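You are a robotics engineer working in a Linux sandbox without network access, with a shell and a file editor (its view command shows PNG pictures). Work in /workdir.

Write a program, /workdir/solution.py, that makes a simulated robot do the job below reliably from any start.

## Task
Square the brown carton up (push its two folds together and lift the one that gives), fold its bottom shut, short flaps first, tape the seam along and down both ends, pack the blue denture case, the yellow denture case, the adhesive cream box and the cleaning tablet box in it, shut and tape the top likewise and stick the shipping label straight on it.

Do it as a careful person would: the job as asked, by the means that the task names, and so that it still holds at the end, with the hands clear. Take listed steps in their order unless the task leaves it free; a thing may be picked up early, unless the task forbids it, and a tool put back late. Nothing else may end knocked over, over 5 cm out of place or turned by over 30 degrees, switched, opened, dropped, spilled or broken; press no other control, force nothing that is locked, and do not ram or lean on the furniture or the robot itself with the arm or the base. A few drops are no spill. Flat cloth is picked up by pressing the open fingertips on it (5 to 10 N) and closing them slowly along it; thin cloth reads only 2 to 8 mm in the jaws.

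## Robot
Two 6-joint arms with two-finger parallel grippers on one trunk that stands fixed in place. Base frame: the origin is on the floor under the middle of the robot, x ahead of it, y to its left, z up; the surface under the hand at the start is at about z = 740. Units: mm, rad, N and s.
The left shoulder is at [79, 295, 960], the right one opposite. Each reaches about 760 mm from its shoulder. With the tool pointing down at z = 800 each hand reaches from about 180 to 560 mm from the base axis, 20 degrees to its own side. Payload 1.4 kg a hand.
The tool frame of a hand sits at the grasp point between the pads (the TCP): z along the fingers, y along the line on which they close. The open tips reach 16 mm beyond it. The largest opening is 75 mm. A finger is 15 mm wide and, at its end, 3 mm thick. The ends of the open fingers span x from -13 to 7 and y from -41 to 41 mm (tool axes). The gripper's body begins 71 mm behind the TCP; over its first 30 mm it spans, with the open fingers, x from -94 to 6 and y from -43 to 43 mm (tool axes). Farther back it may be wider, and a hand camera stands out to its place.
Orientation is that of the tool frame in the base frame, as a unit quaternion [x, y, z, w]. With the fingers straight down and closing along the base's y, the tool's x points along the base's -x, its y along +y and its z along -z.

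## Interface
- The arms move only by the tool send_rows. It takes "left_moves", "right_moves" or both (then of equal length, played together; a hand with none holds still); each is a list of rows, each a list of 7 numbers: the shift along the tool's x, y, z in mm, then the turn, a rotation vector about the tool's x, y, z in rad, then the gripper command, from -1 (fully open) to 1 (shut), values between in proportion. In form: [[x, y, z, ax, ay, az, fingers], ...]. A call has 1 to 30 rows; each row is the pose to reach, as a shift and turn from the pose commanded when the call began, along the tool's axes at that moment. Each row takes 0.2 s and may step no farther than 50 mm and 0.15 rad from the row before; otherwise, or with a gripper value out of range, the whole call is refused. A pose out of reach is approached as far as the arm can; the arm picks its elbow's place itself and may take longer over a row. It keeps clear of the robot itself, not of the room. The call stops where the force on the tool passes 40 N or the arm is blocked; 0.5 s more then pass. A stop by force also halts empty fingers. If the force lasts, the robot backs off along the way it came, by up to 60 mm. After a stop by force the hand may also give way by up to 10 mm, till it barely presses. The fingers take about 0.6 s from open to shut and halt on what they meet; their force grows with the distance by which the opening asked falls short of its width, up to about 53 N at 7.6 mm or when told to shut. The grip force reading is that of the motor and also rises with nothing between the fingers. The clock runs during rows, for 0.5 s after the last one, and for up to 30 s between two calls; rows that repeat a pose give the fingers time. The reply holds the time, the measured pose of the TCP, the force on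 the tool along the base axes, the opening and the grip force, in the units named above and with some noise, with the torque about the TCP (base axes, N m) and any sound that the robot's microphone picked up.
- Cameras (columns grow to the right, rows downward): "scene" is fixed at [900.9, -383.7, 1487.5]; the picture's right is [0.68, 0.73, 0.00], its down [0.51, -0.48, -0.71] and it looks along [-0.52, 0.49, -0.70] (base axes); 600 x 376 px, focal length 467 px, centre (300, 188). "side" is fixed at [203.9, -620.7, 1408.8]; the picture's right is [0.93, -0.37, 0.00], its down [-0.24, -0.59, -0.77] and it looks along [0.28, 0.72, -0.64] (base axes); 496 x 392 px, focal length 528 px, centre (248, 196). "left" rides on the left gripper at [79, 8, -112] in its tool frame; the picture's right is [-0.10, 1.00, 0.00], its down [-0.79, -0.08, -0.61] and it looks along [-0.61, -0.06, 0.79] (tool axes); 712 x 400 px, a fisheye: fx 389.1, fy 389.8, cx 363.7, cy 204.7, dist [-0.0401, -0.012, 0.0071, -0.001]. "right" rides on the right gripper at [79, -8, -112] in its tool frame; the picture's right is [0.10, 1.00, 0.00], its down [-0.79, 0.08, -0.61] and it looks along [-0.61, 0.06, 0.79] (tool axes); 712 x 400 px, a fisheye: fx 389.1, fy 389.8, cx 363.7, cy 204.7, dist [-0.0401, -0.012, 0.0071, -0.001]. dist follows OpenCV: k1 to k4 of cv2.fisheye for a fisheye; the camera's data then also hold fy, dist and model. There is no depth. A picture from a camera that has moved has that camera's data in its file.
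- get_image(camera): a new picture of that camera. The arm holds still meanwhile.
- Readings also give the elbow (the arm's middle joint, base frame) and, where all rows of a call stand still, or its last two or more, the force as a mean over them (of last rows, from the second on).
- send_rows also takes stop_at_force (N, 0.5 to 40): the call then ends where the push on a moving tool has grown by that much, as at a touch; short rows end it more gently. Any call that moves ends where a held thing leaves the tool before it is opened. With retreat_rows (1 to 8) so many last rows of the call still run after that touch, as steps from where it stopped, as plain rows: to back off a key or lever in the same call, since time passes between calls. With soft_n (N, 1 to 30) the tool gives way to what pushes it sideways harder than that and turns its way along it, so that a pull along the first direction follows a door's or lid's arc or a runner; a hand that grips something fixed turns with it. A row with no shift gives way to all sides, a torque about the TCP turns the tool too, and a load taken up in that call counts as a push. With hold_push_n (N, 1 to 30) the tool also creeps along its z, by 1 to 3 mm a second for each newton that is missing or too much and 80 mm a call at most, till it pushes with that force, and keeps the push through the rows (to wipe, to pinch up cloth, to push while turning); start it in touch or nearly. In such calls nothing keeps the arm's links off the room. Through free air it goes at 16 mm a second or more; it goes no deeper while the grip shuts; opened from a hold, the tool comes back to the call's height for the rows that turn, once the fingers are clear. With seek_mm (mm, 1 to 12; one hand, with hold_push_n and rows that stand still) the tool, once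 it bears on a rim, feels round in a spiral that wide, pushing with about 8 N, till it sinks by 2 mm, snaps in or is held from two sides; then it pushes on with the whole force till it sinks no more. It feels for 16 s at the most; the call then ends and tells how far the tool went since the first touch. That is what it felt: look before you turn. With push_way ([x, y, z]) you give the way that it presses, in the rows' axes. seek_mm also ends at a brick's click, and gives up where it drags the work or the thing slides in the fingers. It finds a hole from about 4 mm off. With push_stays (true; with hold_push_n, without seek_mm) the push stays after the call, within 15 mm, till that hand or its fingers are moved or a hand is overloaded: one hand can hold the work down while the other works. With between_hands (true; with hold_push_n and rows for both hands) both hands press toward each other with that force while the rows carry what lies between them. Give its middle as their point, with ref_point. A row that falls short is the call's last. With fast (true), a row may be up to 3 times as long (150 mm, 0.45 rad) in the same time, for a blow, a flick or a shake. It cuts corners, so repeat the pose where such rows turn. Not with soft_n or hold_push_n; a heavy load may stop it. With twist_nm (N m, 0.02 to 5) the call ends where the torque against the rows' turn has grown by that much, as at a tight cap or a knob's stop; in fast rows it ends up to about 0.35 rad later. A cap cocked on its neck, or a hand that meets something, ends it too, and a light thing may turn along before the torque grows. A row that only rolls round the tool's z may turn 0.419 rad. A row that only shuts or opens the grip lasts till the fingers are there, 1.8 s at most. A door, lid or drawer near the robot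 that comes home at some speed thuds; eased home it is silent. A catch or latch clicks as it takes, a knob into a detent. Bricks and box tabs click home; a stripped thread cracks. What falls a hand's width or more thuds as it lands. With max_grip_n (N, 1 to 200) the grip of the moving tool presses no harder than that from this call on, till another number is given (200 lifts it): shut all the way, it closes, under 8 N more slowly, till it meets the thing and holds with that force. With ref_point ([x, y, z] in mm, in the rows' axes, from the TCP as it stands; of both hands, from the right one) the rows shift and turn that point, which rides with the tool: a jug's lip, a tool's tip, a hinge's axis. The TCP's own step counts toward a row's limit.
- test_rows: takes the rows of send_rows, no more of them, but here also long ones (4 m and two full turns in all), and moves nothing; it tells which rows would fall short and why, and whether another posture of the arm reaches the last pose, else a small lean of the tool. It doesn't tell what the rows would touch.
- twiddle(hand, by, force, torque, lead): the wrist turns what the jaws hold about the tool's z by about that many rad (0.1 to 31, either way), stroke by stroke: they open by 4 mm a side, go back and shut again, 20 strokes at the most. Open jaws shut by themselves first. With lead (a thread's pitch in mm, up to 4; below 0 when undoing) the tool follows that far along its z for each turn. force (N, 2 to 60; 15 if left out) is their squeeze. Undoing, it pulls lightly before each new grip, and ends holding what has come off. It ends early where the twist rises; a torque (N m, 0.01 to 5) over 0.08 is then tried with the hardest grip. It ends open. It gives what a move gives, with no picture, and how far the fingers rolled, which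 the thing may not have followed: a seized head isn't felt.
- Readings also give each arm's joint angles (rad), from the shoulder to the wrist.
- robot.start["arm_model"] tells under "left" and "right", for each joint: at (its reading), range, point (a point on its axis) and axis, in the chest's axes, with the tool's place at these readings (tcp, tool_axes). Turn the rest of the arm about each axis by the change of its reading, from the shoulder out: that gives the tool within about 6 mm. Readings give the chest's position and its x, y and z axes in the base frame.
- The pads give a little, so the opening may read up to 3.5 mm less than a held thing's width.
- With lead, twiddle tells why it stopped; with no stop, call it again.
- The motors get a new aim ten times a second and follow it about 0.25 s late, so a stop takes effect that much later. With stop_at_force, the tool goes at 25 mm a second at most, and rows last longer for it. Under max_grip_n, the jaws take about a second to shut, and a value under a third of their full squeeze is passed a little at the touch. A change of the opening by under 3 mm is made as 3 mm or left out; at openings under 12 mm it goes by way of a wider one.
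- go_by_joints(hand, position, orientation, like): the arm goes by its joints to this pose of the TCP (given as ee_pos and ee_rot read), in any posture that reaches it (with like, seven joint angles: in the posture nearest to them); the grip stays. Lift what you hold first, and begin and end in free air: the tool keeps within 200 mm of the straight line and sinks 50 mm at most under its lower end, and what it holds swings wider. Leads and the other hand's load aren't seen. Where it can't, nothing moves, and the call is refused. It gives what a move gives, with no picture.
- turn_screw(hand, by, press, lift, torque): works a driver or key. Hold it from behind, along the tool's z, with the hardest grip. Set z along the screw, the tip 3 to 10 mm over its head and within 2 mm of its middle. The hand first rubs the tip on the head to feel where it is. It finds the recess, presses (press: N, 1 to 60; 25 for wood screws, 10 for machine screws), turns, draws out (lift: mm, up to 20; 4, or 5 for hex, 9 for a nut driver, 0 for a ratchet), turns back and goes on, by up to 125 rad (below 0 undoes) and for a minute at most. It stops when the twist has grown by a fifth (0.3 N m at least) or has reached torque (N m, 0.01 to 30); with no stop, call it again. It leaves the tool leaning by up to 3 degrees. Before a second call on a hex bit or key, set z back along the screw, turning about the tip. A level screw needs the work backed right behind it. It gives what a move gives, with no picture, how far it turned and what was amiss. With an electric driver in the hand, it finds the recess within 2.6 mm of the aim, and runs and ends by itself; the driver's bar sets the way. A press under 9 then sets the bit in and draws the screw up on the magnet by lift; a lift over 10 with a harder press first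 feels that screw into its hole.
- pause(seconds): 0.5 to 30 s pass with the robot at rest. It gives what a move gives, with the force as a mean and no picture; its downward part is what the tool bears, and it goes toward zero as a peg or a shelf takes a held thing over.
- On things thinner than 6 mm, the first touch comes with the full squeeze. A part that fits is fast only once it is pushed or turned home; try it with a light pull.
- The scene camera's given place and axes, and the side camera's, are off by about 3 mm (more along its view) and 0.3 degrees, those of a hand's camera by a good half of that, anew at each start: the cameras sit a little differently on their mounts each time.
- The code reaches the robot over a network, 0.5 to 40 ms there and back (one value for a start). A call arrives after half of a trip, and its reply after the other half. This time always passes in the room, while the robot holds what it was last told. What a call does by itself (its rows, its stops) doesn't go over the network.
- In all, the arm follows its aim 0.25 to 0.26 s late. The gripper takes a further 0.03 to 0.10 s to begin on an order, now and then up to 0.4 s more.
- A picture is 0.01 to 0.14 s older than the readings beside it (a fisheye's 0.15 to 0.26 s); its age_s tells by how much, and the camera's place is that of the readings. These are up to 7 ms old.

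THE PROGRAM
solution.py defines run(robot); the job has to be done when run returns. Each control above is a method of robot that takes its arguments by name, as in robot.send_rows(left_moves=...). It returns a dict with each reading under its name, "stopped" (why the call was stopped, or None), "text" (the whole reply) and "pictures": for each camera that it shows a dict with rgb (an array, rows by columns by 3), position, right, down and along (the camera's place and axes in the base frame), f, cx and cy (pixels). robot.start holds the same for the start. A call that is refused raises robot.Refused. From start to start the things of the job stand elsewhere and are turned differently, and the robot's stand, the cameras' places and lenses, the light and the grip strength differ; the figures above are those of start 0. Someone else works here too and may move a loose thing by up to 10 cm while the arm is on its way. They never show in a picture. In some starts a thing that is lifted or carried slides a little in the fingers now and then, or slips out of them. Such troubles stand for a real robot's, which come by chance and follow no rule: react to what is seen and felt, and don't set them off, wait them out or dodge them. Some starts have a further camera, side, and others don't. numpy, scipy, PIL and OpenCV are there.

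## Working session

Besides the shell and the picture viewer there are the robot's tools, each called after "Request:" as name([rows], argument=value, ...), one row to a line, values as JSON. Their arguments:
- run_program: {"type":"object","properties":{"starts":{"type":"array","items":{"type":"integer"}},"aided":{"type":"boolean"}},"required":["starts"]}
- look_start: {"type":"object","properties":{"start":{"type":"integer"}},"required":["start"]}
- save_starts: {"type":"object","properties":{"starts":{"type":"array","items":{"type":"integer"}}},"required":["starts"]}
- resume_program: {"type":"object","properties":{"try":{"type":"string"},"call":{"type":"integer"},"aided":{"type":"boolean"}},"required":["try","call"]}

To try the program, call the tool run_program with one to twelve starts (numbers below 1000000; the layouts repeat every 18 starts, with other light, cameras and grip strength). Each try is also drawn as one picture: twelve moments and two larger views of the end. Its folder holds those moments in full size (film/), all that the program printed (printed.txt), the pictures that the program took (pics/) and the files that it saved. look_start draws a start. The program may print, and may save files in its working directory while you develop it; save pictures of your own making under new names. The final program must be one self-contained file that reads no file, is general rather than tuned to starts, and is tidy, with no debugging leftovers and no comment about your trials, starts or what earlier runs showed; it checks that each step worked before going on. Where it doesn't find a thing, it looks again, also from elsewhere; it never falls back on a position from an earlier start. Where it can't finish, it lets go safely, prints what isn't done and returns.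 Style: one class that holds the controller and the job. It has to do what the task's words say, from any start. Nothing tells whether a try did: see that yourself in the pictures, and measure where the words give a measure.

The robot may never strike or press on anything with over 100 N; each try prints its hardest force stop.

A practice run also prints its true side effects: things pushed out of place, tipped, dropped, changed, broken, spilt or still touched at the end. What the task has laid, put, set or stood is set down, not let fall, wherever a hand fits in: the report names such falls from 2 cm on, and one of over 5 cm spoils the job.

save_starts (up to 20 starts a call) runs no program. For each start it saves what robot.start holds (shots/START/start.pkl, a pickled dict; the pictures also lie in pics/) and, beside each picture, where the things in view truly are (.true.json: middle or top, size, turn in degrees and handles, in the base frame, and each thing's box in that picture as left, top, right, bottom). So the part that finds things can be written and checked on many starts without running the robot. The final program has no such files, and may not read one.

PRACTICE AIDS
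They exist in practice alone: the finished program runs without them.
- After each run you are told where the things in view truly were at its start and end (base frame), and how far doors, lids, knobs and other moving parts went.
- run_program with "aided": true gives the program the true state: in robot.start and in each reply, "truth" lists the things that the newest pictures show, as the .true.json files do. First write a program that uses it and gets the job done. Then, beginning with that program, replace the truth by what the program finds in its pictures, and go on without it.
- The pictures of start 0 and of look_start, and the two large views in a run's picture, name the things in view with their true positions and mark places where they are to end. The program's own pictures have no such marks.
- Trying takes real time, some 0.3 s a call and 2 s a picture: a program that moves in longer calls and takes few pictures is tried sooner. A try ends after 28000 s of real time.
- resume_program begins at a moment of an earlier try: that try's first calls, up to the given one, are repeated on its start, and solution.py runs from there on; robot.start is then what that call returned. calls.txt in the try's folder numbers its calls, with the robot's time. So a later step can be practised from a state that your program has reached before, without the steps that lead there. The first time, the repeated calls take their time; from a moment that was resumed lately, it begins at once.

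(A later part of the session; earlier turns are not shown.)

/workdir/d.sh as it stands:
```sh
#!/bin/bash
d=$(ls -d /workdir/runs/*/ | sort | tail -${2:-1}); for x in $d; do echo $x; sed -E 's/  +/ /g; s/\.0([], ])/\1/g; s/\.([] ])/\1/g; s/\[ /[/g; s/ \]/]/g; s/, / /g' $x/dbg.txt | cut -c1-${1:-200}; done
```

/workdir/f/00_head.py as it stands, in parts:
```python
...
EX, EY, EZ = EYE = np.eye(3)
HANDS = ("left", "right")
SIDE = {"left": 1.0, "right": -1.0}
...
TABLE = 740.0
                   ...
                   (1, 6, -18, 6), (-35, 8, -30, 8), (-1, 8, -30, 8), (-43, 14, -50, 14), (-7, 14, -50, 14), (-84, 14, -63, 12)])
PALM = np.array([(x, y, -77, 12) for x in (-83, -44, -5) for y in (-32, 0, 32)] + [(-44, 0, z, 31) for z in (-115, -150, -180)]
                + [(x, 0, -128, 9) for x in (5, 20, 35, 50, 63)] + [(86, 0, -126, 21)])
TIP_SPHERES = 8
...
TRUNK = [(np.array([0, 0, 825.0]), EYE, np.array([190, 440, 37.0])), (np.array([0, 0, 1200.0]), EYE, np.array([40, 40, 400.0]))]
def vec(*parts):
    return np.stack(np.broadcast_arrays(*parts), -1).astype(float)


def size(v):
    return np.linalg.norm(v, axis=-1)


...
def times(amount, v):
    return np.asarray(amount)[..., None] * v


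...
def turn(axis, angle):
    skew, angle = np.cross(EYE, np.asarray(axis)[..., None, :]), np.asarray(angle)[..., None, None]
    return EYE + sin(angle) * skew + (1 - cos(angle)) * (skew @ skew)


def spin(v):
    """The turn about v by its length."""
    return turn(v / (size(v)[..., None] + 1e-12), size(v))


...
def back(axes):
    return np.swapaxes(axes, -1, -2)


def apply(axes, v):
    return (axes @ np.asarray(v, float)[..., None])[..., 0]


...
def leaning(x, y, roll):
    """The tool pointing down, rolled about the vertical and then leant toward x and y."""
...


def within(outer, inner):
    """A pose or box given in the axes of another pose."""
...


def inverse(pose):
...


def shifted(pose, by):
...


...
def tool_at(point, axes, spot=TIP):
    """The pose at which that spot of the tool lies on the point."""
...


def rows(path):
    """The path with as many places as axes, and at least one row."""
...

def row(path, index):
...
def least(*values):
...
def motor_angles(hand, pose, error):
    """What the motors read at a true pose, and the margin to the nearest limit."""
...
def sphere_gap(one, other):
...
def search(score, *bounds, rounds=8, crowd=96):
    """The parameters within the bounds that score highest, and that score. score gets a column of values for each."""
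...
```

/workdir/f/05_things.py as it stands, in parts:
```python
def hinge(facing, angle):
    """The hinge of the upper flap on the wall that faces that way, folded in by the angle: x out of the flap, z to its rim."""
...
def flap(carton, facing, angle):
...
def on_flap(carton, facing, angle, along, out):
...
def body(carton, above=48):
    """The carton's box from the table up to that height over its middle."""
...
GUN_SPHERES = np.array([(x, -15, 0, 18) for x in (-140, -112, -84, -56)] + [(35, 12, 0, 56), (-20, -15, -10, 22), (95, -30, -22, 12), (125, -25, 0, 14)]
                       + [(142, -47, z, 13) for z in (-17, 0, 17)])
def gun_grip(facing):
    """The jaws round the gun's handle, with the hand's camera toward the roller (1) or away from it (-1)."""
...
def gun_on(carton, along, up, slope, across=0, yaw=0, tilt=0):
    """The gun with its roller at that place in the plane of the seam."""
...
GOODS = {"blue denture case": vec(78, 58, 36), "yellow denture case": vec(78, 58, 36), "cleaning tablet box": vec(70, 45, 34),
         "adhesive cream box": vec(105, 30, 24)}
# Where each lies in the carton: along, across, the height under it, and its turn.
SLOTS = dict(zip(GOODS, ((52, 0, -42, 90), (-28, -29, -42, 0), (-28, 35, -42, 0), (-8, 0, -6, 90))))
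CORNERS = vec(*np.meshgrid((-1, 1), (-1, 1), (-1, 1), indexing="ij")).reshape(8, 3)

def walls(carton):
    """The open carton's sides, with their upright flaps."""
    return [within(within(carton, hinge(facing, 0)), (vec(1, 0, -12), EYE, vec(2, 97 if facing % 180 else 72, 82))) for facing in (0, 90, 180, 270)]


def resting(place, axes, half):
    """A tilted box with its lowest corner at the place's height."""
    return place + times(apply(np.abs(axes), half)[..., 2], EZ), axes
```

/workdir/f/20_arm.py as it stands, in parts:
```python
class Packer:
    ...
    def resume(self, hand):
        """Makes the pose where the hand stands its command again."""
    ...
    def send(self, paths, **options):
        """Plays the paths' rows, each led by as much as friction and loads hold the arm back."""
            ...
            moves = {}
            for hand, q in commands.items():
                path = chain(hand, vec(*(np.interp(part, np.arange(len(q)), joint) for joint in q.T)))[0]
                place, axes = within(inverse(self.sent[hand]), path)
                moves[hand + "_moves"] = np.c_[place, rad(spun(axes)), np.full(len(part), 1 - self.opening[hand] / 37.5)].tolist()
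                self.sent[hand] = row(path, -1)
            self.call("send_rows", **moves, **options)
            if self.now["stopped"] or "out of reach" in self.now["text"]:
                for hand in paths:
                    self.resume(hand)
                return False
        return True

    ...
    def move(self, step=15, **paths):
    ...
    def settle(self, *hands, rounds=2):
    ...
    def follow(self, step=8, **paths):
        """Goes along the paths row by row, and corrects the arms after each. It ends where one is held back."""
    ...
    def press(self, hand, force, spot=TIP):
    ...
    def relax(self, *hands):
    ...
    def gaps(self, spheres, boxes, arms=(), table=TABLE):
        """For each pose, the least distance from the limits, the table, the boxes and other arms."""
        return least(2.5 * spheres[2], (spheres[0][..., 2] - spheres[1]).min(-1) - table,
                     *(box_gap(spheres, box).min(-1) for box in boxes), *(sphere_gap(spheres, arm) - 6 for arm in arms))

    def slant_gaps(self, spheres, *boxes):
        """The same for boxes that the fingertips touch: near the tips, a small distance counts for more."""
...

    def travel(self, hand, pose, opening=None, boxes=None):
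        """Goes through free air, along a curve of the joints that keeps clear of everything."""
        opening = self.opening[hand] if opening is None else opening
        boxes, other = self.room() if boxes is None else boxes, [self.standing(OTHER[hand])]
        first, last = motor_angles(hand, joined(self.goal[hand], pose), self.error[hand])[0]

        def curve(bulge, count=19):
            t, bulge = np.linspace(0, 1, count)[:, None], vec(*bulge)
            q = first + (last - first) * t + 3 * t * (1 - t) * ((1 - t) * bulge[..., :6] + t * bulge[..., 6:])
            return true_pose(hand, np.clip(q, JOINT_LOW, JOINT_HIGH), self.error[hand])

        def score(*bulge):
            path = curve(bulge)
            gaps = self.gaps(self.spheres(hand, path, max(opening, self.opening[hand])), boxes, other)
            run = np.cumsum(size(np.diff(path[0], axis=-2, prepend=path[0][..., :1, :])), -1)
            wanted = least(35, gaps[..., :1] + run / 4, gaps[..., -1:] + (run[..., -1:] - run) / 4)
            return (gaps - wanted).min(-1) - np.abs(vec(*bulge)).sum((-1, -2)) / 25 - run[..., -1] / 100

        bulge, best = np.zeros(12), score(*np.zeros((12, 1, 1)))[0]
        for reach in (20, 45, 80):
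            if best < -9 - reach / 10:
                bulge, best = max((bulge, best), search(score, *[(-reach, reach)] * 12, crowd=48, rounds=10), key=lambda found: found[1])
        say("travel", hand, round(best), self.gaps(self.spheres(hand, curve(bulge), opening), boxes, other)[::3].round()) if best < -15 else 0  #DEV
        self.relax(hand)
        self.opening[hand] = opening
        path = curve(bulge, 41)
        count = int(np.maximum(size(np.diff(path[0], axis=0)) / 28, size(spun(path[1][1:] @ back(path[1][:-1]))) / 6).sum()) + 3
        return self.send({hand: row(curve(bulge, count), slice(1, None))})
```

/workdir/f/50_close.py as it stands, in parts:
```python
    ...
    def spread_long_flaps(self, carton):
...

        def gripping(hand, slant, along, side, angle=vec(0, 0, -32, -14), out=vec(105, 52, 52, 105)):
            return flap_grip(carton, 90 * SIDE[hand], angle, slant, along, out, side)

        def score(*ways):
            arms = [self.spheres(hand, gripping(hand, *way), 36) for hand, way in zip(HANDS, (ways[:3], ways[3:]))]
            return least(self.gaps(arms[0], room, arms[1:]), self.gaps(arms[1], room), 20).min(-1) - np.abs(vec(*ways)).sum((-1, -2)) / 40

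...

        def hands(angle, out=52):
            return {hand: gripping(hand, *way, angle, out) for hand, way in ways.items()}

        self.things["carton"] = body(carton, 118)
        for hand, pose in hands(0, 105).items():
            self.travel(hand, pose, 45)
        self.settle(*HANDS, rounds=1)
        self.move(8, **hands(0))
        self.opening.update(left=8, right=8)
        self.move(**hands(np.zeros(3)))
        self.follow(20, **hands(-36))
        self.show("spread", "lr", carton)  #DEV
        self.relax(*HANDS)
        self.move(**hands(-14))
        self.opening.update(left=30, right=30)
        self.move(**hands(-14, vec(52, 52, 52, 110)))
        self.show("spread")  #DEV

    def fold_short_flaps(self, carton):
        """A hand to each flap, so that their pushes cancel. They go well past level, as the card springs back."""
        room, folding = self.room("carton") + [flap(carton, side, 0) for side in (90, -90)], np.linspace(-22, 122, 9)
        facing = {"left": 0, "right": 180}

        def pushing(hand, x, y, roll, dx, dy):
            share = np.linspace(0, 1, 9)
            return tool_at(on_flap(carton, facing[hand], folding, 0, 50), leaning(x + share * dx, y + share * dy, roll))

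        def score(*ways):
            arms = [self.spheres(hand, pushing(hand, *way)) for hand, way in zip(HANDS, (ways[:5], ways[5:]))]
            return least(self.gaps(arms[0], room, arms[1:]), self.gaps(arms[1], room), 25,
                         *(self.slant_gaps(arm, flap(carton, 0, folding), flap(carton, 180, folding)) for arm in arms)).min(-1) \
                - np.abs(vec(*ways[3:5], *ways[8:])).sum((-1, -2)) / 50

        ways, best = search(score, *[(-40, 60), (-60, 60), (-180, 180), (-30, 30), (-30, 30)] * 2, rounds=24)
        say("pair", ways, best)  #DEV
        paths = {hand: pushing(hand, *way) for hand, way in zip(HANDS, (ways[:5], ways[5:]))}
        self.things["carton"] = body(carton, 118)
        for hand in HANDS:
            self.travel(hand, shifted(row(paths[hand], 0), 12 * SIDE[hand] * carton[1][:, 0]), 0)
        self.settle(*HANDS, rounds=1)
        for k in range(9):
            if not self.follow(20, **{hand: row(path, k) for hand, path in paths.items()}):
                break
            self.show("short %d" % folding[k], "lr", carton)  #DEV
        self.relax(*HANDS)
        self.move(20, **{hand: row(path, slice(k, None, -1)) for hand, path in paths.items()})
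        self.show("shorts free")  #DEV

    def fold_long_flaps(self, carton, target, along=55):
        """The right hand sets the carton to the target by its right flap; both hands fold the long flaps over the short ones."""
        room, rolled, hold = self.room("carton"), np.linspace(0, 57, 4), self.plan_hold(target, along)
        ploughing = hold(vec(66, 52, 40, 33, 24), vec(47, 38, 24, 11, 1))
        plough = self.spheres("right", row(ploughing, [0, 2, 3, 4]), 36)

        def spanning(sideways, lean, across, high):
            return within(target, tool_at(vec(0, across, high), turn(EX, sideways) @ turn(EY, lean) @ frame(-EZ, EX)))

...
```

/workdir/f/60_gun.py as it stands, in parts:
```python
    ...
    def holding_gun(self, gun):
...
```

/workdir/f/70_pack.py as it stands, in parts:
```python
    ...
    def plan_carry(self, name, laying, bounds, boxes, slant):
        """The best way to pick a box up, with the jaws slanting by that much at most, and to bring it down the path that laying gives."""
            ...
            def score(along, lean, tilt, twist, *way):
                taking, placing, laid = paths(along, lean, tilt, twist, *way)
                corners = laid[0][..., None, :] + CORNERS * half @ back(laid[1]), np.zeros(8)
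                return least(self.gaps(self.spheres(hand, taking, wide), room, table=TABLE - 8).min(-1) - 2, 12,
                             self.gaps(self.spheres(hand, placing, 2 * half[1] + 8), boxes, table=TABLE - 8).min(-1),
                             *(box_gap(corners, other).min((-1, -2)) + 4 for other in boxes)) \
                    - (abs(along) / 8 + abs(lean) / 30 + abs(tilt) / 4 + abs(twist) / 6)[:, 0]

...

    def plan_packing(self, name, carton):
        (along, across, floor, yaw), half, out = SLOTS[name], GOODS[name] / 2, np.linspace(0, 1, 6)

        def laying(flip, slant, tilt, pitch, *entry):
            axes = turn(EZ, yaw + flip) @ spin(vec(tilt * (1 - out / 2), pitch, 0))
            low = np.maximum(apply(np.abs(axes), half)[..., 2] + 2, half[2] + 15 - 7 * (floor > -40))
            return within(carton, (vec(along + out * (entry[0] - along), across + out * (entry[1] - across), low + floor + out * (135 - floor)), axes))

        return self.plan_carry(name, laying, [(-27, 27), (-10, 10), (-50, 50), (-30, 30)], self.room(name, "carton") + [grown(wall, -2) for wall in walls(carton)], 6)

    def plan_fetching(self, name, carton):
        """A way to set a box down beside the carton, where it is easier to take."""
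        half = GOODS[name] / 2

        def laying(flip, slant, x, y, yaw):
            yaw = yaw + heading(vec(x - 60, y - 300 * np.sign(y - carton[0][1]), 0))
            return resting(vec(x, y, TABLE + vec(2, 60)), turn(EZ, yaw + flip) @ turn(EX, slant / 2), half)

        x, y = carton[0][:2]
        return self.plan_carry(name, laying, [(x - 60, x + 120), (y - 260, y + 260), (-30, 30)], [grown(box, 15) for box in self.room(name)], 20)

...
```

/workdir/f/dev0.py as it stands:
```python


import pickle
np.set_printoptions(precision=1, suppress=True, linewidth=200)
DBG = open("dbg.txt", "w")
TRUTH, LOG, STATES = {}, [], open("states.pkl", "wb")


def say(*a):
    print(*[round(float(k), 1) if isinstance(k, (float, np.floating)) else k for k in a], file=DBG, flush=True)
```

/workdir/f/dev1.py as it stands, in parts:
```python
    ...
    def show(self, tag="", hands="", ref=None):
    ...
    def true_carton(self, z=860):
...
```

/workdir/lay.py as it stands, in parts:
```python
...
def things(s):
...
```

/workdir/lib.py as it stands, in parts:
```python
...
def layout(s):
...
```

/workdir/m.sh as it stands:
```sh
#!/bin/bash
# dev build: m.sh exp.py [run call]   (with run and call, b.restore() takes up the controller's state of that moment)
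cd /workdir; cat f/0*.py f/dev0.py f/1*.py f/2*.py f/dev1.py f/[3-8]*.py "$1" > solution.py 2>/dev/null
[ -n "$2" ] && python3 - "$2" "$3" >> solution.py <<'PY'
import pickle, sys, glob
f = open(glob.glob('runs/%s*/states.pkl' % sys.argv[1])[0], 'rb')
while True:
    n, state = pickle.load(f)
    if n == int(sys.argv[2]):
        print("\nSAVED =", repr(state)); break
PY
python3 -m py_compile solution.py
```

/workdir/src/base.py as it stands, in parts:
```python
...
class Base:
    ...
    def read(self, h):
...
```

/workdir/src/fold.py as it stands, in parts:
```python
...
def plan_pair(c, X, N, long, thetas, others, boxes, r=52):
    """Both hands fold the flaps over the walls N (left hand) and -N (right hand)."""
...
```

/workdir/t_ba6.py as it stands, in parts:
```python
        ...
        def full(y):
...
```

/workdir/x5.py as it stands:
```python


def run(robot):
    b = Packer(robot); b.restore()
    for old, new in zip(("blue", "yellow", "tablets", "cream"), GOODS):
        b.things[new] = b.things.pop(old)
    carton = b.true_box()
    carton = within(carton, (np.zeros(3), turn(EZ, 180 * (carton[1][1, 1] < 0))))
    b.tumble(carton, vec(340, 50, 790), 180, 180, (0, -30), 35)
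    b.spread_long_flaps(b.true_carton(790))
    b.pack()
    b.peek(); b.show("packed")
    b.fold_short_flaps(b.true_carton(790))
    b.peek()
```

```bash
cd /workdir && python3 - <<'E'
import re
def sub(path, a, b, n=1):
    s=open(path).read(); assert a in s, (path, a); open(path,'w').write(s.replace(a,b) if n==0 else s.replace(a,b,n))
sub('f/00_head.py','[(x, 0, -128, 9) for x in (5, 20, 35, 50, 63)]','[(x, 0, x / 7 - 134, 9) for x in range(-12, 70, 11)]')
sub('f/00_head.py','for z in (-115, -150, -180)]','for z in (-108, -132, -156, -180)]')
s=open('f/05_things.py').read()
i=s.index('def walls'); j=s.index('def resting')
s=s[:i]+'''def walls(carton):
    """The open carton's sides and flaps."""
    return [box for facing in (0, 90, 180, 270) for box in (
        within(within(carton, hinge(facing, 0)), (vec(1, 0, -48), EYE, vec(2, 97 if facing % 180 else 72, 48))), flap(carton, facing, SPREAD * (facing % 180 > 0)))]


'''+s[j:]
s=s.replace('''and its turn.
SLOTS = dict(zip(GOODS, ((52, 0, -42, 90), (-28, -29, -42, 0), (-28, 35, -42, 0), (-8, 0, -6, 90))))''','''its turn, and its play lengthwise.
SLOTS = dict(zip(GOODS, ((50, 0, -42, 90, 20), (-34, -29, -42, 0, 8), (-34, 34, -42, 0, 8), (-12, 0, -6, 90, 5))))
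SPREAD = -15''')
open('f/05_things.py','w').write(s)
s=open('f/70_pack.py').read()
i=s.index('    def plan_packing'); j=s.index('    def plan_fetching')
s=s[:i]+'''    def plan_packing(self, name, carton):
        (*slot, yaw, play), half, out = SLOTS[name], GOODS[name] / 2, np.linspace(0, 1, 6)

        def laying(flip, slant, tilt, pitch, slide, *entry):
            axes = turn(EZ, yaw + flip) @ spin(vec(tilt * (1 - out / 2), pitch, 0))
            low = np.maximum(apply(np.abs(axes), half)[..., 2] + 2, half[2] + (16 if slot[2] < -40 else 8))
            places = times(1 - out, vec(*slot) + times(slide, turn(EZ, yaw)[:, 0])) + times(out, vec(*entry, 135))
            return within(carton, (places + times(low, EZ), axes))

        return self.plan_carry(name, laying, [(-27, 27), (-10, 10), (-play, play), (-50, 50), (-30, 30)], self.room(name, "carton") + walls(carton), 6)

'''+s[j:]
s=s.replace('''                             self.gaps(self.spheres(hand, placing, 2 * half[1] + 8), boxes, table=TABLE - 8).min(-1),''','''                             3 * self.gaps(self.spheres(hand, placing, 2 * half[1] + 8), boxes, table=TABLE - 8).min(-1) - 3,''')
open('f/70_pack.py','w').write(s)
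sub('f/20_arm.py','''        return least(2.5 * spheres[2], (''','''        return least(2.5 * spheres[2] - 5, (''')
sub('f/20_arm.py','''    def travel(self''','''    def plan_pair(self, arm, *bounds):
        """For each hand, the parameters at which arm gives it the best score, with its spheres clear of the other's."""
        ways, others = {}, []
        for hand in HANDS * 2:
            def score(*way):
                spheres, own = arm(hand, *way)
                return own + least(30, *(sphere_gap(spheres, other).min(-1) for other in others)) - 30

            ways[hand], best = search(score, *bounds, crowd=64)
            others = [arm(hand, *ways[hand][:, None, None])[0]]
            say("pair", hand, ways[hand], best)  #DEV
        return ways

    def travel(self''')
s=open('f/50_close.py').read()
i=s.index('        def score(*ways):'); j=s.index('        def hands(angle')
s=s[:i]+'''        def arm(hand, *way):
            spheres = self.spheres(hand, gripping(hand, *way), 36)
            return spheres, least(self.gaps(spheres, room), 20).min(-1) - np.abs(vec(*way)).sum((-1, -2)) / 40

        ways = self.plan_pair(arm, (-50, 50), (-50, 50), (-1, 1))

'''+s[j:]
s=s.replace("angle=vec(0, 0, -32, -14)","angle=vec(0, 0, -44, SPREAD)").replace("hands(-36)","hands(-44)").replace("hands(-14","hands(SPREAD")
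i=s.index('    def fold_short_flaps'); j=s.index('    def fold_long_flaps')
s=s[:i]+'''    def fold_short_flaps(self, carton, spread):
        """A hand to each flap, so that their pushes cancel. They go well past level, as the card springs back."""
        room, folding = self.room("carton") + [flap(carton, side, spread) for side in (90, -90)], np.linspace(-22, 122, 9)
        facing = {"left": 0, "right": 180}

        def pushing(hand, x, y, roll, dx, dy):
            share = np.linspace(0, 1, 9)
            return tool_at(on_flap(carton, facing[hand], folding, 0, 47), leaning(x + share * dx, y + share * dy, roll))

        def arm(hand, *way):
            spheres = self.spheres(hand, pushing(hand, *way))
            gaps = least(self.gaps(spheres, room), self.slant_gaps(spheres, flap(carton, 0, folding), flap(carton, 180, folding)), 25)
            return spheres, gaps.min(-1) - (abs(way[3]) + abs(way[4]))[:, 0] / 50

        paths = {hand: pushing(hand, *way) for hand, way in self.plan_pair(arm, (-40, 60), (-60, 60), (-180, 180), (-30, 30), (-30, 30)).items()}
        self.things["carton"] = body(carton, 118)
        for hand in HANDS:
            self.travel(hand, shifted(row(paths[hand], 0), 12 * SIDE[hand] * carton[1][:, 0]), 0)
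        self.settle(*HANDS, rounds=1)
        for k, angle in enumerate(folding):
            for hand in HANDS:
                self.press(hand, -4.5 * (angle > 0) * flap(carton, facing[hand], angle)[1][:, 0])
            if not self.follow(20, **{hand: row(path, k) for hand, path in paths.items()}):
                break
            self.show("short %d" % folding[k], "lr", carton)  #DEV
        self.relax(*HANDS)
        self.move(20, **{hand: row(path, slice(k, None, -1)) for hand, path in paths.items()})
        self.show("shorts free")  #DEV

'''+s[j:]
open('f/50_close.py','w').write(s)
sub('f/20_arm.py','''                for hand in paths:
                    self.resume(hand)
                return False
''','''                let_go = "left the tool" in self.now["text"]
                for hand in paths:
                    self.resume(hand)
                reached = sum(size(rows(path)[0] - self.goal[hand][0]) for hand, path in paths.items()).argmin()
                return let_go and self.send({hand: row(path, slice(reached, None)) for hand, path in paths.items()}, **options)
''')
sub('x5.py','fold_short_flaps(b.true_carton(790))','fold_short_flaps(b.true_carton(790), SPREAD)')
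E
cat > ed.py <<'E'
def sub(path, a, b, n=1):
    s=open(path).read(); assert a in s, (path, a); open(path,'w').write(s.replace(a,b) if n==0 else s.replace(a,b,n))
def cut(path, a, b, new):
    s=open(path).read(); i=s.index(a); j=s.index(b, i+1) if b else len(s); open(path,'w').write(s[:i]+new+s[j:])
E
./m.sh x5.py 067 452 && echo ok
```

```text
ok
```

Request:
resume_program(try="067_start5", call=452, aided=true)

```text
start 5: the program ran to its end; ended at 748 s after 148 calls; force stops 0; side effects: none; picture: runs/070_start5/film.png
truly, at the start (base frame, mm): blue denture case middle [568.0, 219.0, 758.0], turned -82.0 degrees; brown carton inside top [348.0, 178.0, 813.0], turned -86.0 degrees; yellow denture case middle [569.0, 84.0, 758.0], turned 11.0 degrees; adhesive cream box middle [366.0, -171.0, 752.0], turned 144.0 degrees; cleaning tablet box middle [573.0, -31.0, 757.0], turned -102.0 degrees; shipping label middle [530.0, -160.0, 815.0], turned -86.0 degrees; brown carton left bottom flap middle [308.0, 200.0, 748.0], turned to 0.0 degrees (shut 90.0, open 0.0); brown carton left wall middle [388.0, 206.0, 748.0], turned to 2.0 degrees (shut 90.0, open 0.0); brown carton front bottom flap middle [306.0, 175.0, 742.0], turned to 0.0 degrees (shut 90.0, open 0.0); brown carton left top flap middle [468.0, 211.0, 748.0], turned to 0.0 degrees (shut 90.0, open 0.0); brown carton front top flap middle [474.0, 187.0, 742.0], turned to 0.0 degrees (shut 90.0, open 0.0); brown carton back bottom flap middle [316.0, 35.0, 751.0], turned to 0.0 degrees (shut 90.0, open 0.0); brown carton back wall middle [400.0, 41.0, 751.0], turned to 178.0 degrees (shut 90.0, open 0.0); red tape gun middle [418.0, 395.0, 769.0], turned 9.0 degrees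; brown carton right bottom flap middle [322.0, 10.0, 744.0], turned to -0.0 degrees (shut 90.0, open 0.0); brown carton right wall middle [402.0, 16.0, 744.0], turned to 2.0 degrees (shut 90.0, open 0.0)
truly, at the end (base frame, mm): brown carton middle [301.0, 108.0, 790.0], turned 37.0 degrees; blue denture case middle [376.0, 98.0, 765.0], turned 129.0 degrees; brown carton inside top [345.0, 51.0, 748.0], turned 37.0 degrees; yellow denture case middle [349.0, 11.0, 765.0], turned 52.0 degrees; adhesive cream box middle [347.0, 60.0, 793.0], turned 131.0 degrees; cleaning tablet box middle [289.0, 58.0, 764.0], turned -135.0 degrees; shipping label middle [530.0, -160.0, 815.0], turned -86.0 degrees; brown carton right top flap middle [414.0, 103.0, 867.0], turned to 21.8 degrees (shut 90.0, open 0.0); brown carton left top flap middle [274.0, -3.0, 870.0], turned to 7.7 degrees (shut 90.0, open 0.0); brown carton right wall middle [425.0, 112.0, 790.0], turned to 87.3 degrees (shut 90.0, open 0.0); brown carton left wall middle [271.0, -6.0, 790.0], turned to 87.3 degrees (shut 90.0, open 0.0); brown carton front top flap middle [296.0, 115.0, 873.0], turned to -14.5 degrees (shut 90.0, open 0.0); brown carton back top flap middle [399.0, -9.0, 873.0], turned to -14.2 degrees (shut 90.0, open 0.0); brown carton right bottom flap middle [397.0, 89.0, 746.0], turned to 89.8 degrees (shut 90.0, open 0.0); brown carton left bottom flap middle [298.0, 17.0, 746.0], turned to 89.8 degrees (shut 90.0, open 0.0); brown carton back wall middle [394.0, -2.0, 790.0], turned to 92.7 degrees (shut 90.0, open 0.0)
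truly, parts that move: brown carton left bottom flap turns from 90 (shut) to 0 (open) degrees: 0 at the start, 0 to 89.9 on the way, 89.8 at the end; brown carton left wall turns from 90 (shut) to 0 (open) degrees: 2 at the start, 2 to 87.3 on the way, 87.3 at the end; brown carton front bottom flap turns from 90 (shut) to 0 (open) degrees: 0 at the start, 0 to 90.2 on the way, 90.1 at the end; brown carton left top flap turns from 90 (shut) to 0 (open) degrees: 0 at the start, -0.6 to 21.8 on the way, 7.7 at the end; brown carton front top flap turns from 90 (shut) to 0 (open) degrees: 0 at the start, -34.7 to 1 on the way, -14.5 at the end; brown carton back bottom flap turns from 90 (shut) to 0 (open) degrees: 0 at the start, 0 to 90.2 on the way, 90.1 at the end; brown carton back wall turns from 90 (shut) to 0 (open) degrees: 178 at the start, 92.7 to 178 on the way, 92.7 at the end; brown carton right bottom flap turns from 90 (shut) to 0 (open) degrees: -0 at the start, -0 to 89.9 on the way, 89.8 at the end
```

```bash
cd /workdir && ./d.sh 250 | sed -E 's/ [a-zA-Z]bf=(90|89)//g; s/ lw=87//; s/ \[[0-9 ]*748\] [0-9]* t90//' | tail -n +10 | grep -v -E " at |width|0 -?[0-9]+ carton"
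```

```text
pair left [0 -0 0.6] 20.0
pair right [38.1 -0 -0] 19.0
pair left [0.1 -0.1 0.5] 20.0
pair right [37.6 -0.4 -0.1] 19.0
TEXT 482 stopped in row 1 (left hand): the held thing left the tool; the commanded pose is now the measured one
TEXT 485 stopped in row 1 (left hand): the held thing left the tool; the commanded pose is now the measured one
489 spread btf=-33 Ftf=-34 |l [-0.4 91.1 77.1] e [-0.4 -3.9 3.2] 0.7 F [0.4 2.4 1.1] |r [11 -91.8 81.6] e [1.6 5.5 5.3] 1.7 F [-1.5 -2 -0.8]
TEXT 490 stopped in row 4 (right hand): the held thing left the tool; the commanded pose is now the measured one
494 spread btf=-14 Ftf=-14
plan (np.float64(4.420531587169787) 'left')
511 down btf=-14 Ftf=-14 |l [356.7 102.7 789] e [-1.2 -1.9 2] 0.5 F [-0.2 -0.1 1.1]
 item [-1.3 -2.8 8] 19
blue denture case [49.1 18.6 -25] 0 -88.3 carton [340 49 790] 38.3
yellow denture case [201.4 -114.4 -32] 0 -27.3 carton [340 49 790] 38.3
plan (np.float64(-9.476296792210583) 'left')
533 down btf=-14 Ftf=-14 t90 |l [337.6 11.4 792.1] e [-1.4 -1.5 4.8] 0.4 F [0.6 -0.3 -0.6]
 item [0.3 -0.1 6] 13
plan (np.float64(5.467514495404737) 'right')
556 down btf=-14 Ftf=-14 |r [289.3 48.2 785.7] e [-0.7 -2.6 -0] 0.6 F [0.1 0.2 0.2]
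 item [-2.2 -3.4 3] 20
plan (np.float64(11.825000079925088) 'right')
578 down btf=-14 Ftf=-14 |r [326.6 45.5 807.3] e [-0.8 1.3 0.6] 0.6 F [0.1 -0.1 0.6]
 item [-0.4 1.8 2.3] 15
adhesive cream box [3.8 5.9 2] 6 -86 carton [339.6 48 790] 38.0
586 packed btf=-14 Ftf=-14
pair left [-19.4 -48.7 -55.7 7.6 14.9] 17.0
pair right [18.8 55.9 116.6 -9.1 -22.7] 19.3
pair left [-19.9 -49.3 -59.2 11.5 13] 15.3
pair right [55.6 26 -30.2 -27.5 -26.8] 17.6
593 short -22 btf=-14 Ftf=-14 |l [113.2 1.4 79.3] e [-2.2 1.4 -7.7] 1.5 F [1.1 0.3 1.4] |r [-116.2 -0.6 83.5] e [-0.8 -0.6 -3.5] 0.6 F [-0.7 -0.1 0.7]
594 short -4 btf=-14 Ftf=-14 |l [102.7 -2.7 94.6] e [1.4 -2.7 3.4] 1 F [0.6 0.5 0.8] |r [-100.4 1.8 91.8] e [0.9 1.8 0.6] 0.3 F [1.7 0 -1]
595 short 14 btf=-14 Ftf=-14 ltf=13 rtf=15 |l [86.2 3 93.6] e [-0.4 3 2.8] 1.6 F [-4.7 -0.5 -2.7] |r [-88.6 -2 89.4] e [-2 -2 -1.4] 0.3 F [5.4 0.1 -1.9]
596 short 32 btf=-14 Ftf=-14 ltf=18 rtf=21 |l [82.9 1 84.6] e [10.3 1 -1.3] 2.2 F [-5.4 -0.5 -3] |r [-91.1 -5.9 68.9] e [-18.4 -5.9 -17.1] 4.9 F [6.3 0.2 -1.8]
BLOCKED 597 15.5 26.8
598 shorts free btf=-14 Ftf=-14 ltf=7 rtf=21 t90
```

```bash
cd /workdir && python3 - <<'E'
from ed import *
p='f/50_close.py'
sub(p,"np.linspace(-22, 122, 9)\n","np.linspace(-20, 124, 13)\n")
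sub(p,"share = np.linspace(0, 1, 9)","share = np.linspace(0, 1, 13)")
sub(p,"folding, 0, 47)","folding, 0, 53 - 6 * share)")
sub(p,"self.slant_gaps(spheres, flap(carton, 0, folding), flap(carton, 180, folding)), 25)","self.slant_gaps(spheres, *(flap(carton, end, folding.clip(-5)) for end in (0, 180))), 18)")
sub(p,"gaps.min(-1) - (abs(way[3]) + abs(way[4]))[:, 0] / 50","gaps.min(-1) - (np.hypot(*way[:2]) / 5 + np.hypot(*way[3:]) / 30)[:, 0]")
sub(p,"-4.5 * (angle > 0) * flap","-np.clip(angle / 3, 0, 4.5) * flap")
sub(p,"""        self.opening.update(left=8, right=8)
        self.move(**hands(np.zeros(3)))
        self.follow(20, **hands(-44))""","""        self.opening.update(left=0, right=0)
        self.move(**hands(np.zeros(4)))
        self.follow(20, **hands(-40))""")
sub(p,"vec(0, 0, -44, SPREAD)","vec(0, 0, -40, SPREAD)")
sub(p,"""        self.move(**hands(SPREAD, vec(52, 52, 52, 110)))""","""        self.move(**hands(np.full(3, SPREAD)))
        self.move(**hands(SPREAD, 110))""")
E
./m.sh x5.py 067 452 && echo ok
```

```text
ok
```

Request:
resume_program(try="067_start5", call=452, aided=true)

```text
start 5: the program ran to its end; ended at 749 s after 150 calls; force stops 0; side effects: none; picture: runs/071_start5/film.png
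truly, at the start (base frame, mm): blue denture case middle [568.0, 219.0, 758.0], turned -82.0 degrees; brown carton inside top [348.0, 178.0, 813.0], turned -86.0 degrees; yellow denture case middle [569.0, 84.0, 758.0], turned 11.0 degrees; adhesive cream box middle [366.0, -171.0, 752.0], turned 144.0 degrees; cleaning tablet box middle [573.0, -31.0, 757.0], turned -102.0 degrees; shipping label middle [530.0, -160.0, 815.0], turned -86.0 degrees; brown carton left bottom flap middle [308.0, 200.0, 748.0], turned to 0.0 degrees (shut 90.0, open 0.0); brown carton left wall middle [388.0, 206.0, 748.0], turned to 2.0 degrees (shut 90.0, open 0.0); brown carton front bottom flap middle [306.0, 175.0, 742.0], turned to 0.0 degrees (shut 90.0, open 0.0); brown carton left top flap middle [468.0, 211.0, 748.0], turned to 0.0 degrees (shut 90.0, open 0.0); brown carton front top flap middle [474.0, 187.0, 742.0], turned to 0.0 degrees (shut 90.0, open 0.0); brown carton back bottom flap middle [316.0, 35.0, 751.0], turned to 0.0 degrees (shut 90.0, open 0.0); brown carton back wall middle [400.0, 41.0, 751.0], turned to 178.0 degrees (shut 90.0, open 0.0); red tape gun middle [418.0, 395.0, 769.0], turned 9.0 degrees; brown carton right bottom flap middle [322.0, 10.0, 744.0], turned to -0.0 degrees (shut 90.0, open 0.0); brown carton right wall middle [402.0, 16.0, 744.0], turned to 2.0 degrees (shut 90.0, open 0.0)
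truly, at the end (base frame, mm): brown carton middle [295.0, 101.0, 790.0], turned 40.0 degrees; blue denture case middle [373.0, 102.0, 765.0], turned 141.0 degrees; adhesive cream box middle [352.0, 62.0, 761.0], turned 141.0 degrees; cleaning tablet box middle [285.0, 49.0, 764.0], turned -138.0 degrees; shipping label middle [530.0, -160.0, 815.0], turned -86.0 degrees; brown carton right top flap middle [394.0, 88.0, 850.0], turned to 63.5 degrees (shut 90.0, open 0.0); brown carton left top flap middle [293.0, 7.0, 850.0], turned to 64.1 degrees (shut 90.0, open 0.0); brown carton left wall middle [269.0, -15.0, 790.0], turned to 87.3 degrees (shut 90.0, open 0.0); brown carton right wall middle [418.0, 110.0, 790.0], turned to 87.3 degrees (shut 90.0, open 0.0); brown carton back top flap middle [398.0, -12.0, 873.0], turned to -13.9 degrees (shut 90.0, open 0.0); brown carton front top flap middle [289.0, 108.0, 872.0], turned to -15.8 degrees (shut 90.0, open 0.0); brown carton right bottom flap middle [392.0, 86.0, 746.0], turned to 89.8 degrees (shut 90.0, open 0.0); brown carton back wall middle [392.0, -5.0, 790.0], turned to 92.7 degrees (shut 90.0, open 0.0); brown carton back bottom flap middle [369.0, 22.0, 742.0], turned to 90.2 degrees (shut 90.0, open 0.0); brown carton front bottom flap middle [318.0, 73.0, 742.0], turned to 90.1 degrees (shut 90.0, open 0.0); red tape gun middle [427.0, 358.0, 769.0], turned -51.0 degrees
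truly, parts that move: brown carton left bottom flap turns from 90 (shut) to 0 (open) degrees: 0 at the start, 0 to 89.9 on the way, 89.8 at the end; brown carton left wall turns from 90 (shut) to 0 (open) degrees: 2 at the start, 2 to 87.3 on the way, 87.3 at the end; brown carton front bottom flap turns from 90 (shut) to 0 (open) degrees: 0 at the start, 0 to 90.2 on the way, 90.1 at the end; brown carton left top flap turns from 90 (shut) to 0 (open) degrees: 0 at the start, 0 to 125.2 on the way, 64.1 at the end; brown carton front top flap turns from 90 (shut) to 0 (open) degrees: 0 at the start, -40.3 to 1 on the way, -15.8 at the end; brown carton back bottom flap turns from 90 (shut) to 0 (open) degrees: 0 at the start, 0 to 90.2 on the way, 90.2 at the end; brown carton back wall turns from 90 (shut) to 0 (open) degrees: 178 at the start, 92.7 to 178 on the way, 92.7 at the end; brown carton right bottom flap turns from 90 (shut) to 0 (open) degrees: -0 at the start, -0 to 89.9 on the way, 89.8 at the end
```

```bash
cd /workdir && ./d.sh 250 | sed -E 's/ [a-zA-Z]bf=(90|89)//g; s/ lw=87//; s/ \[[0-9 ]*748\] [0-9]* t90//' | tail -n +14 | grep -v -E " at |width|0 -?[0-9]+ carton|down|item"
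```

```text
482 spread btf=-38 Ftf=-40 |l [0.2 92.3 76.6] e [0.2 -0.8 1] 1.1 F [-3.4 -21.3 -18.4] |r [13 -102.1 80.3] e [3.3 -6.8 2.1] 1.2 F [5.6 7.2 -5.5]
485 spread btf=-13 Ftf=-15
plan (np.float64(4.420531587169787) 'left')
blue denture case [52.4 21.5 -25] 0 -81.8 carton [344.5 48 790] 39.8
yellow denture case [195.6 -115.9 -32] 0 -28.8 carton [344.5 48 790] 39.8
plan (np.float64(-10.899302719268702) 'left')
plan (np.float64(6.98340608817654) 'right')
plan (np.float64(11.84681497687921) 'right')
adhesive cream box [16.8 5.3 -29] 82 -79 carton [343.5 47.1 790] 40.0
577 packed btf=-13 Ftf=-15
pair left [-5.6 -14.8 -81.9 -0.9 -10.5] 14.5
pair right [15.3 9.7 152.5 -18.4 12.7] 11.6
pair left [-5.1 -14.3 -82 -1.8 -12] 14.6
pair right [15.3 9.7 152.5 -18.4 12.7] 11.6
TEXT 580 left hand out of reach approached as far as the arm can: row 15 (row 15: the arm would meet the other arm; short by 11 mm and 0.052 rad)
587 short -20 btf=-13 Ftf=-15 |l [115.1 -1.4 92.8] e [-0.9 -1.4 -0.5] 0.5 F [0.1 0.4 0.7] |r [-116 0.6 94.4] e [-0.1 0.6 1.1] 0.4 F [-0.1 -0.1 -0.1]
588 short -8 btf=-13 Ftf=-15 rtf=2 |l [106.6 0.1 91.5] e [1.4 0.1 -4.6] 0.9 F [0.1 0.1 1.1] |r [-104.9 1.1 96.2] e [0.4 1.1 0.1] 0.3 F [0.8 -0.2 -1]
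589 short 4 btf=-13 Ftf=-15 ltf=7 rtf=8 |l [97 -0.1 94.6] e [2.6 -0.1 -2] 0.3 F [-1.5 0.2 1.2] |r [-94.8 -0 97] e [-0.4 -0 0.4] 0.1 F [2.4 -0.2 -1.5]
590 short 16 btf=-13 Ftf=-15 ltf=18 rtf=16 |l [87.2 0.3 93.7] e [3.5 0.3 -1.1] 0.6 F [-4.6 0.5 0.7] |r [-84.5 -0.6 94.7] e [-0.8 -0.6 -0.1] 0.2 F [4.1 -0.1 -1.1]
591 short 28 btf=-13 Ftf=-15 ltf=28 rtf=25 |l [79.2 0.1 91.2] e [5.5 0.1 0.2] 1.4 F [-4.9 0.6 0.5] |r [-75.9 -0.1 91.7] e [-2.2 -0.1 0.8] 0.1 F [4.6 -0.2 -3.3]
592 short 40 btf=-13 Ftf=-15 ltf=39 rtf=37 |l [69.3 -0.4 85.3] e [4.5 -0.4 0.1] 1.2 F [-4.6 0.6 0] |r [-67 0.6 86] e [-2.1 0.6 0.9] 0.4 F [4.8 -0.1 -5.1]
593 short 52 btf=-13 Ftf=-15 ltf=52 rtf=49 |l [61.4 -1.1 77.8] e [4 -1.1 0.2] 1.2 F [-4.4 0.8 -0.3] |r [-58.6 1.3 77.6] e [-1.1 1.3 -0.1] 0.3 F [3.1 -0.4 -4.1]
594 short 64 btf=-13 Ftf=-15 ltf=63 rtf=59 |l [55.6 -1.6 70.5] e [3.8 -1.6 1.6] 1.1 F [-4.1 0.8 -1.8] |r [-52.8 1.7 69.1] e [-1 1.7 0.2] 0.4 F [2.1 -0.6 -4.1]
595 short 76 btf=-13 Ftf=-15 ltf=74 rtf=74 |l [49.4 -0.9 60.5] e [1.2 -0.9 1.2] 0.9 F [-3.4 1.2 -1.3] |r [-48.8 2.3 60] e [-0.7 2.3 0.7] 0.6 F [1.2 -0.9 -3.8]
596 short 88 btf=-13 Ftf=-15 ltf=86 rtf=84 |l [46.7 -0.5 52.3] e [0 -0.5 3.1] 1 F [-2.5 1.2 -1.6] |r [-47 2.3 49.5] e [-0.3 2.3 0.3] 0.8 F [-0.5 -1.4 -2.6]
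597 short 100 btf=-13 Ftf=-15 ltf=97 rtf=97 |l [46.8 -0.4 42.5] e [-0.4 -0.4 3.4] 0.8 F [-1.8 0.8 -2.7] |r [-46.9 2.5 39.7] e [0.4 2.5 0.6] 0.7 F [-1.2 -1.6 -2.8]
598 short 112 btf=-13 Ftf=-15 ltf=110 rtf=110 |l [48.4 -0.3 32.2] e [-1.4 -0.3 2.8] 1 F [-0.7 1 -2.3] |r [-50.1 1.7 29] e [-0.3 1.7 -0.5] 0.6 F [-2.6 -2 -1.5]
599 short 124 Ftf=-15 ltf=125 rtf=124 |l [45 9.5 16.9] e [-9.4 9.5 -3.8] 2.3 F [1.5 1 -0.1] |r [-58.1 -4.4 18.6] e [-3.8 -4.4 -2.1] 0.7 F [-2.6 -1.3 -2.1]
600 shorts free btf=-13 Ftf=-15 ltf=64 rtf=63
```

```bash
cd /workdir && cat > t_x.py <<'E'
from lib import *
b = layout(5); b.gun_hold = inverse(gun_grip(1))
b.carried["left"] = np.c_[within(b.gun_hold, (GUN_SPHERES[:, :3], EYE))[0], GUN_SPHERES[:, 3]]
W = np.array([(-122, -8, 88), (-109, 44, 88), (-88, 66, 78), (0, 62, 58), (88, 62, 42), (116, 62, 38), (109, -8, 38), (118, -5, 58)]).T
for z in (859, 790):
  print(z, "rows y, cols x = 340..460")
  for y in (-60, -20, 20, 60, 100, 140, 200, 250):
    out = []
    for x in (340, 360, 380, 400, 420, 440, 460):
        psi = np.arange(0, 70, 3.)[:, None]
        carton = vec(x, y, z), turn(EZ, psi)
        sp = b.spheres("left", b.holding_gun(gun_on(carton, *W)), 22)
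        m = b.gaps(sp, TRUNK).min(-1)
        out.append("%3d@%2d" % (m.max(), psi[m.argmax(), 0]))
    print("%4d" % y, *out)
carton = vec(385, 45, 790), turn(EZ, 30)
print(motor_angles("left", b.holding_gun(gun_on(carton, *W)), b.error["left"]))
E
python3 t_x.py
```

```text
859 rows y, cols x = 340..460
 -60  29@42  44@39  55@42  68@42  76@42  86@42  98@42
 -20  31@45  49@42  61@45  71@45  77@45  86@42  95@42
  20  40@48  54@48  63@48  71@45  77@45  86@42  92@45
  60  44@57  56@51  65@48  70@48  76@48  81@48  87@48
 100  51@54  56@54  60@54  64@54  69@54  74@54  80@54
 140  49@63  51@63  54@63  58@63  63@60  68@60  75@60
 200  38@69  41@69  45@69  50@69  55@69  62@69  69@69
 250  25@69  27@69  31@69  35@69  41@69  47@69  54@69
790 rows y, cols x = 340..460
 -60  -1@54   0@48   3@60  14@57  28@54  29@24  29@27
 -20  -1@54   0@48   2@60  14@57  28@54  29@24  29@27
  20  -1@54   0@48   3@60  14@57  28@54  29@21  29@27
  60  -1@54   0@48   3@60  14@57  28@54  29@21  29@27
 100   0@57   0@48   5@63  17@60  29@57  29@39  29@27
 140   0@57   0@66   6@66  18@63  29@57  29@48  29@42
 200   0@63   0@69  11@69  21@66  28@66  29@63  29@57
 250  -8@69  -3@69   1@69   8@69  15@69  23@69  29@69
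(array([[ 58.5,  -3.4, 162.5, -70.7,  88.5,   2.7],
       [ 55. , -17.4, 155.9, -50.2,  85. ,   2.7],
       [ 39.9, -17.4, 150. , -44.2,  69.9,  12.5],
       [ 11.9,   8.5, 133.3, -53.3,  41.9,  32.2],
       [ -0.3,  34.2, 105.1, -50.7,  29.7,  48. ],
       [ -2.7,  41.9,  94.5, -47.6,  27.3,  51.9],
       [ -2.3,  50.4,  98.2, -59.8,  27.7,  51.9],
       [  1.3,  35.3, 113. , -59.6,  31.3,  32. ]]), array([12.5, 19.1, 25. , 34.7, 27.7, 25.3, 25.7, 28.4]))
```

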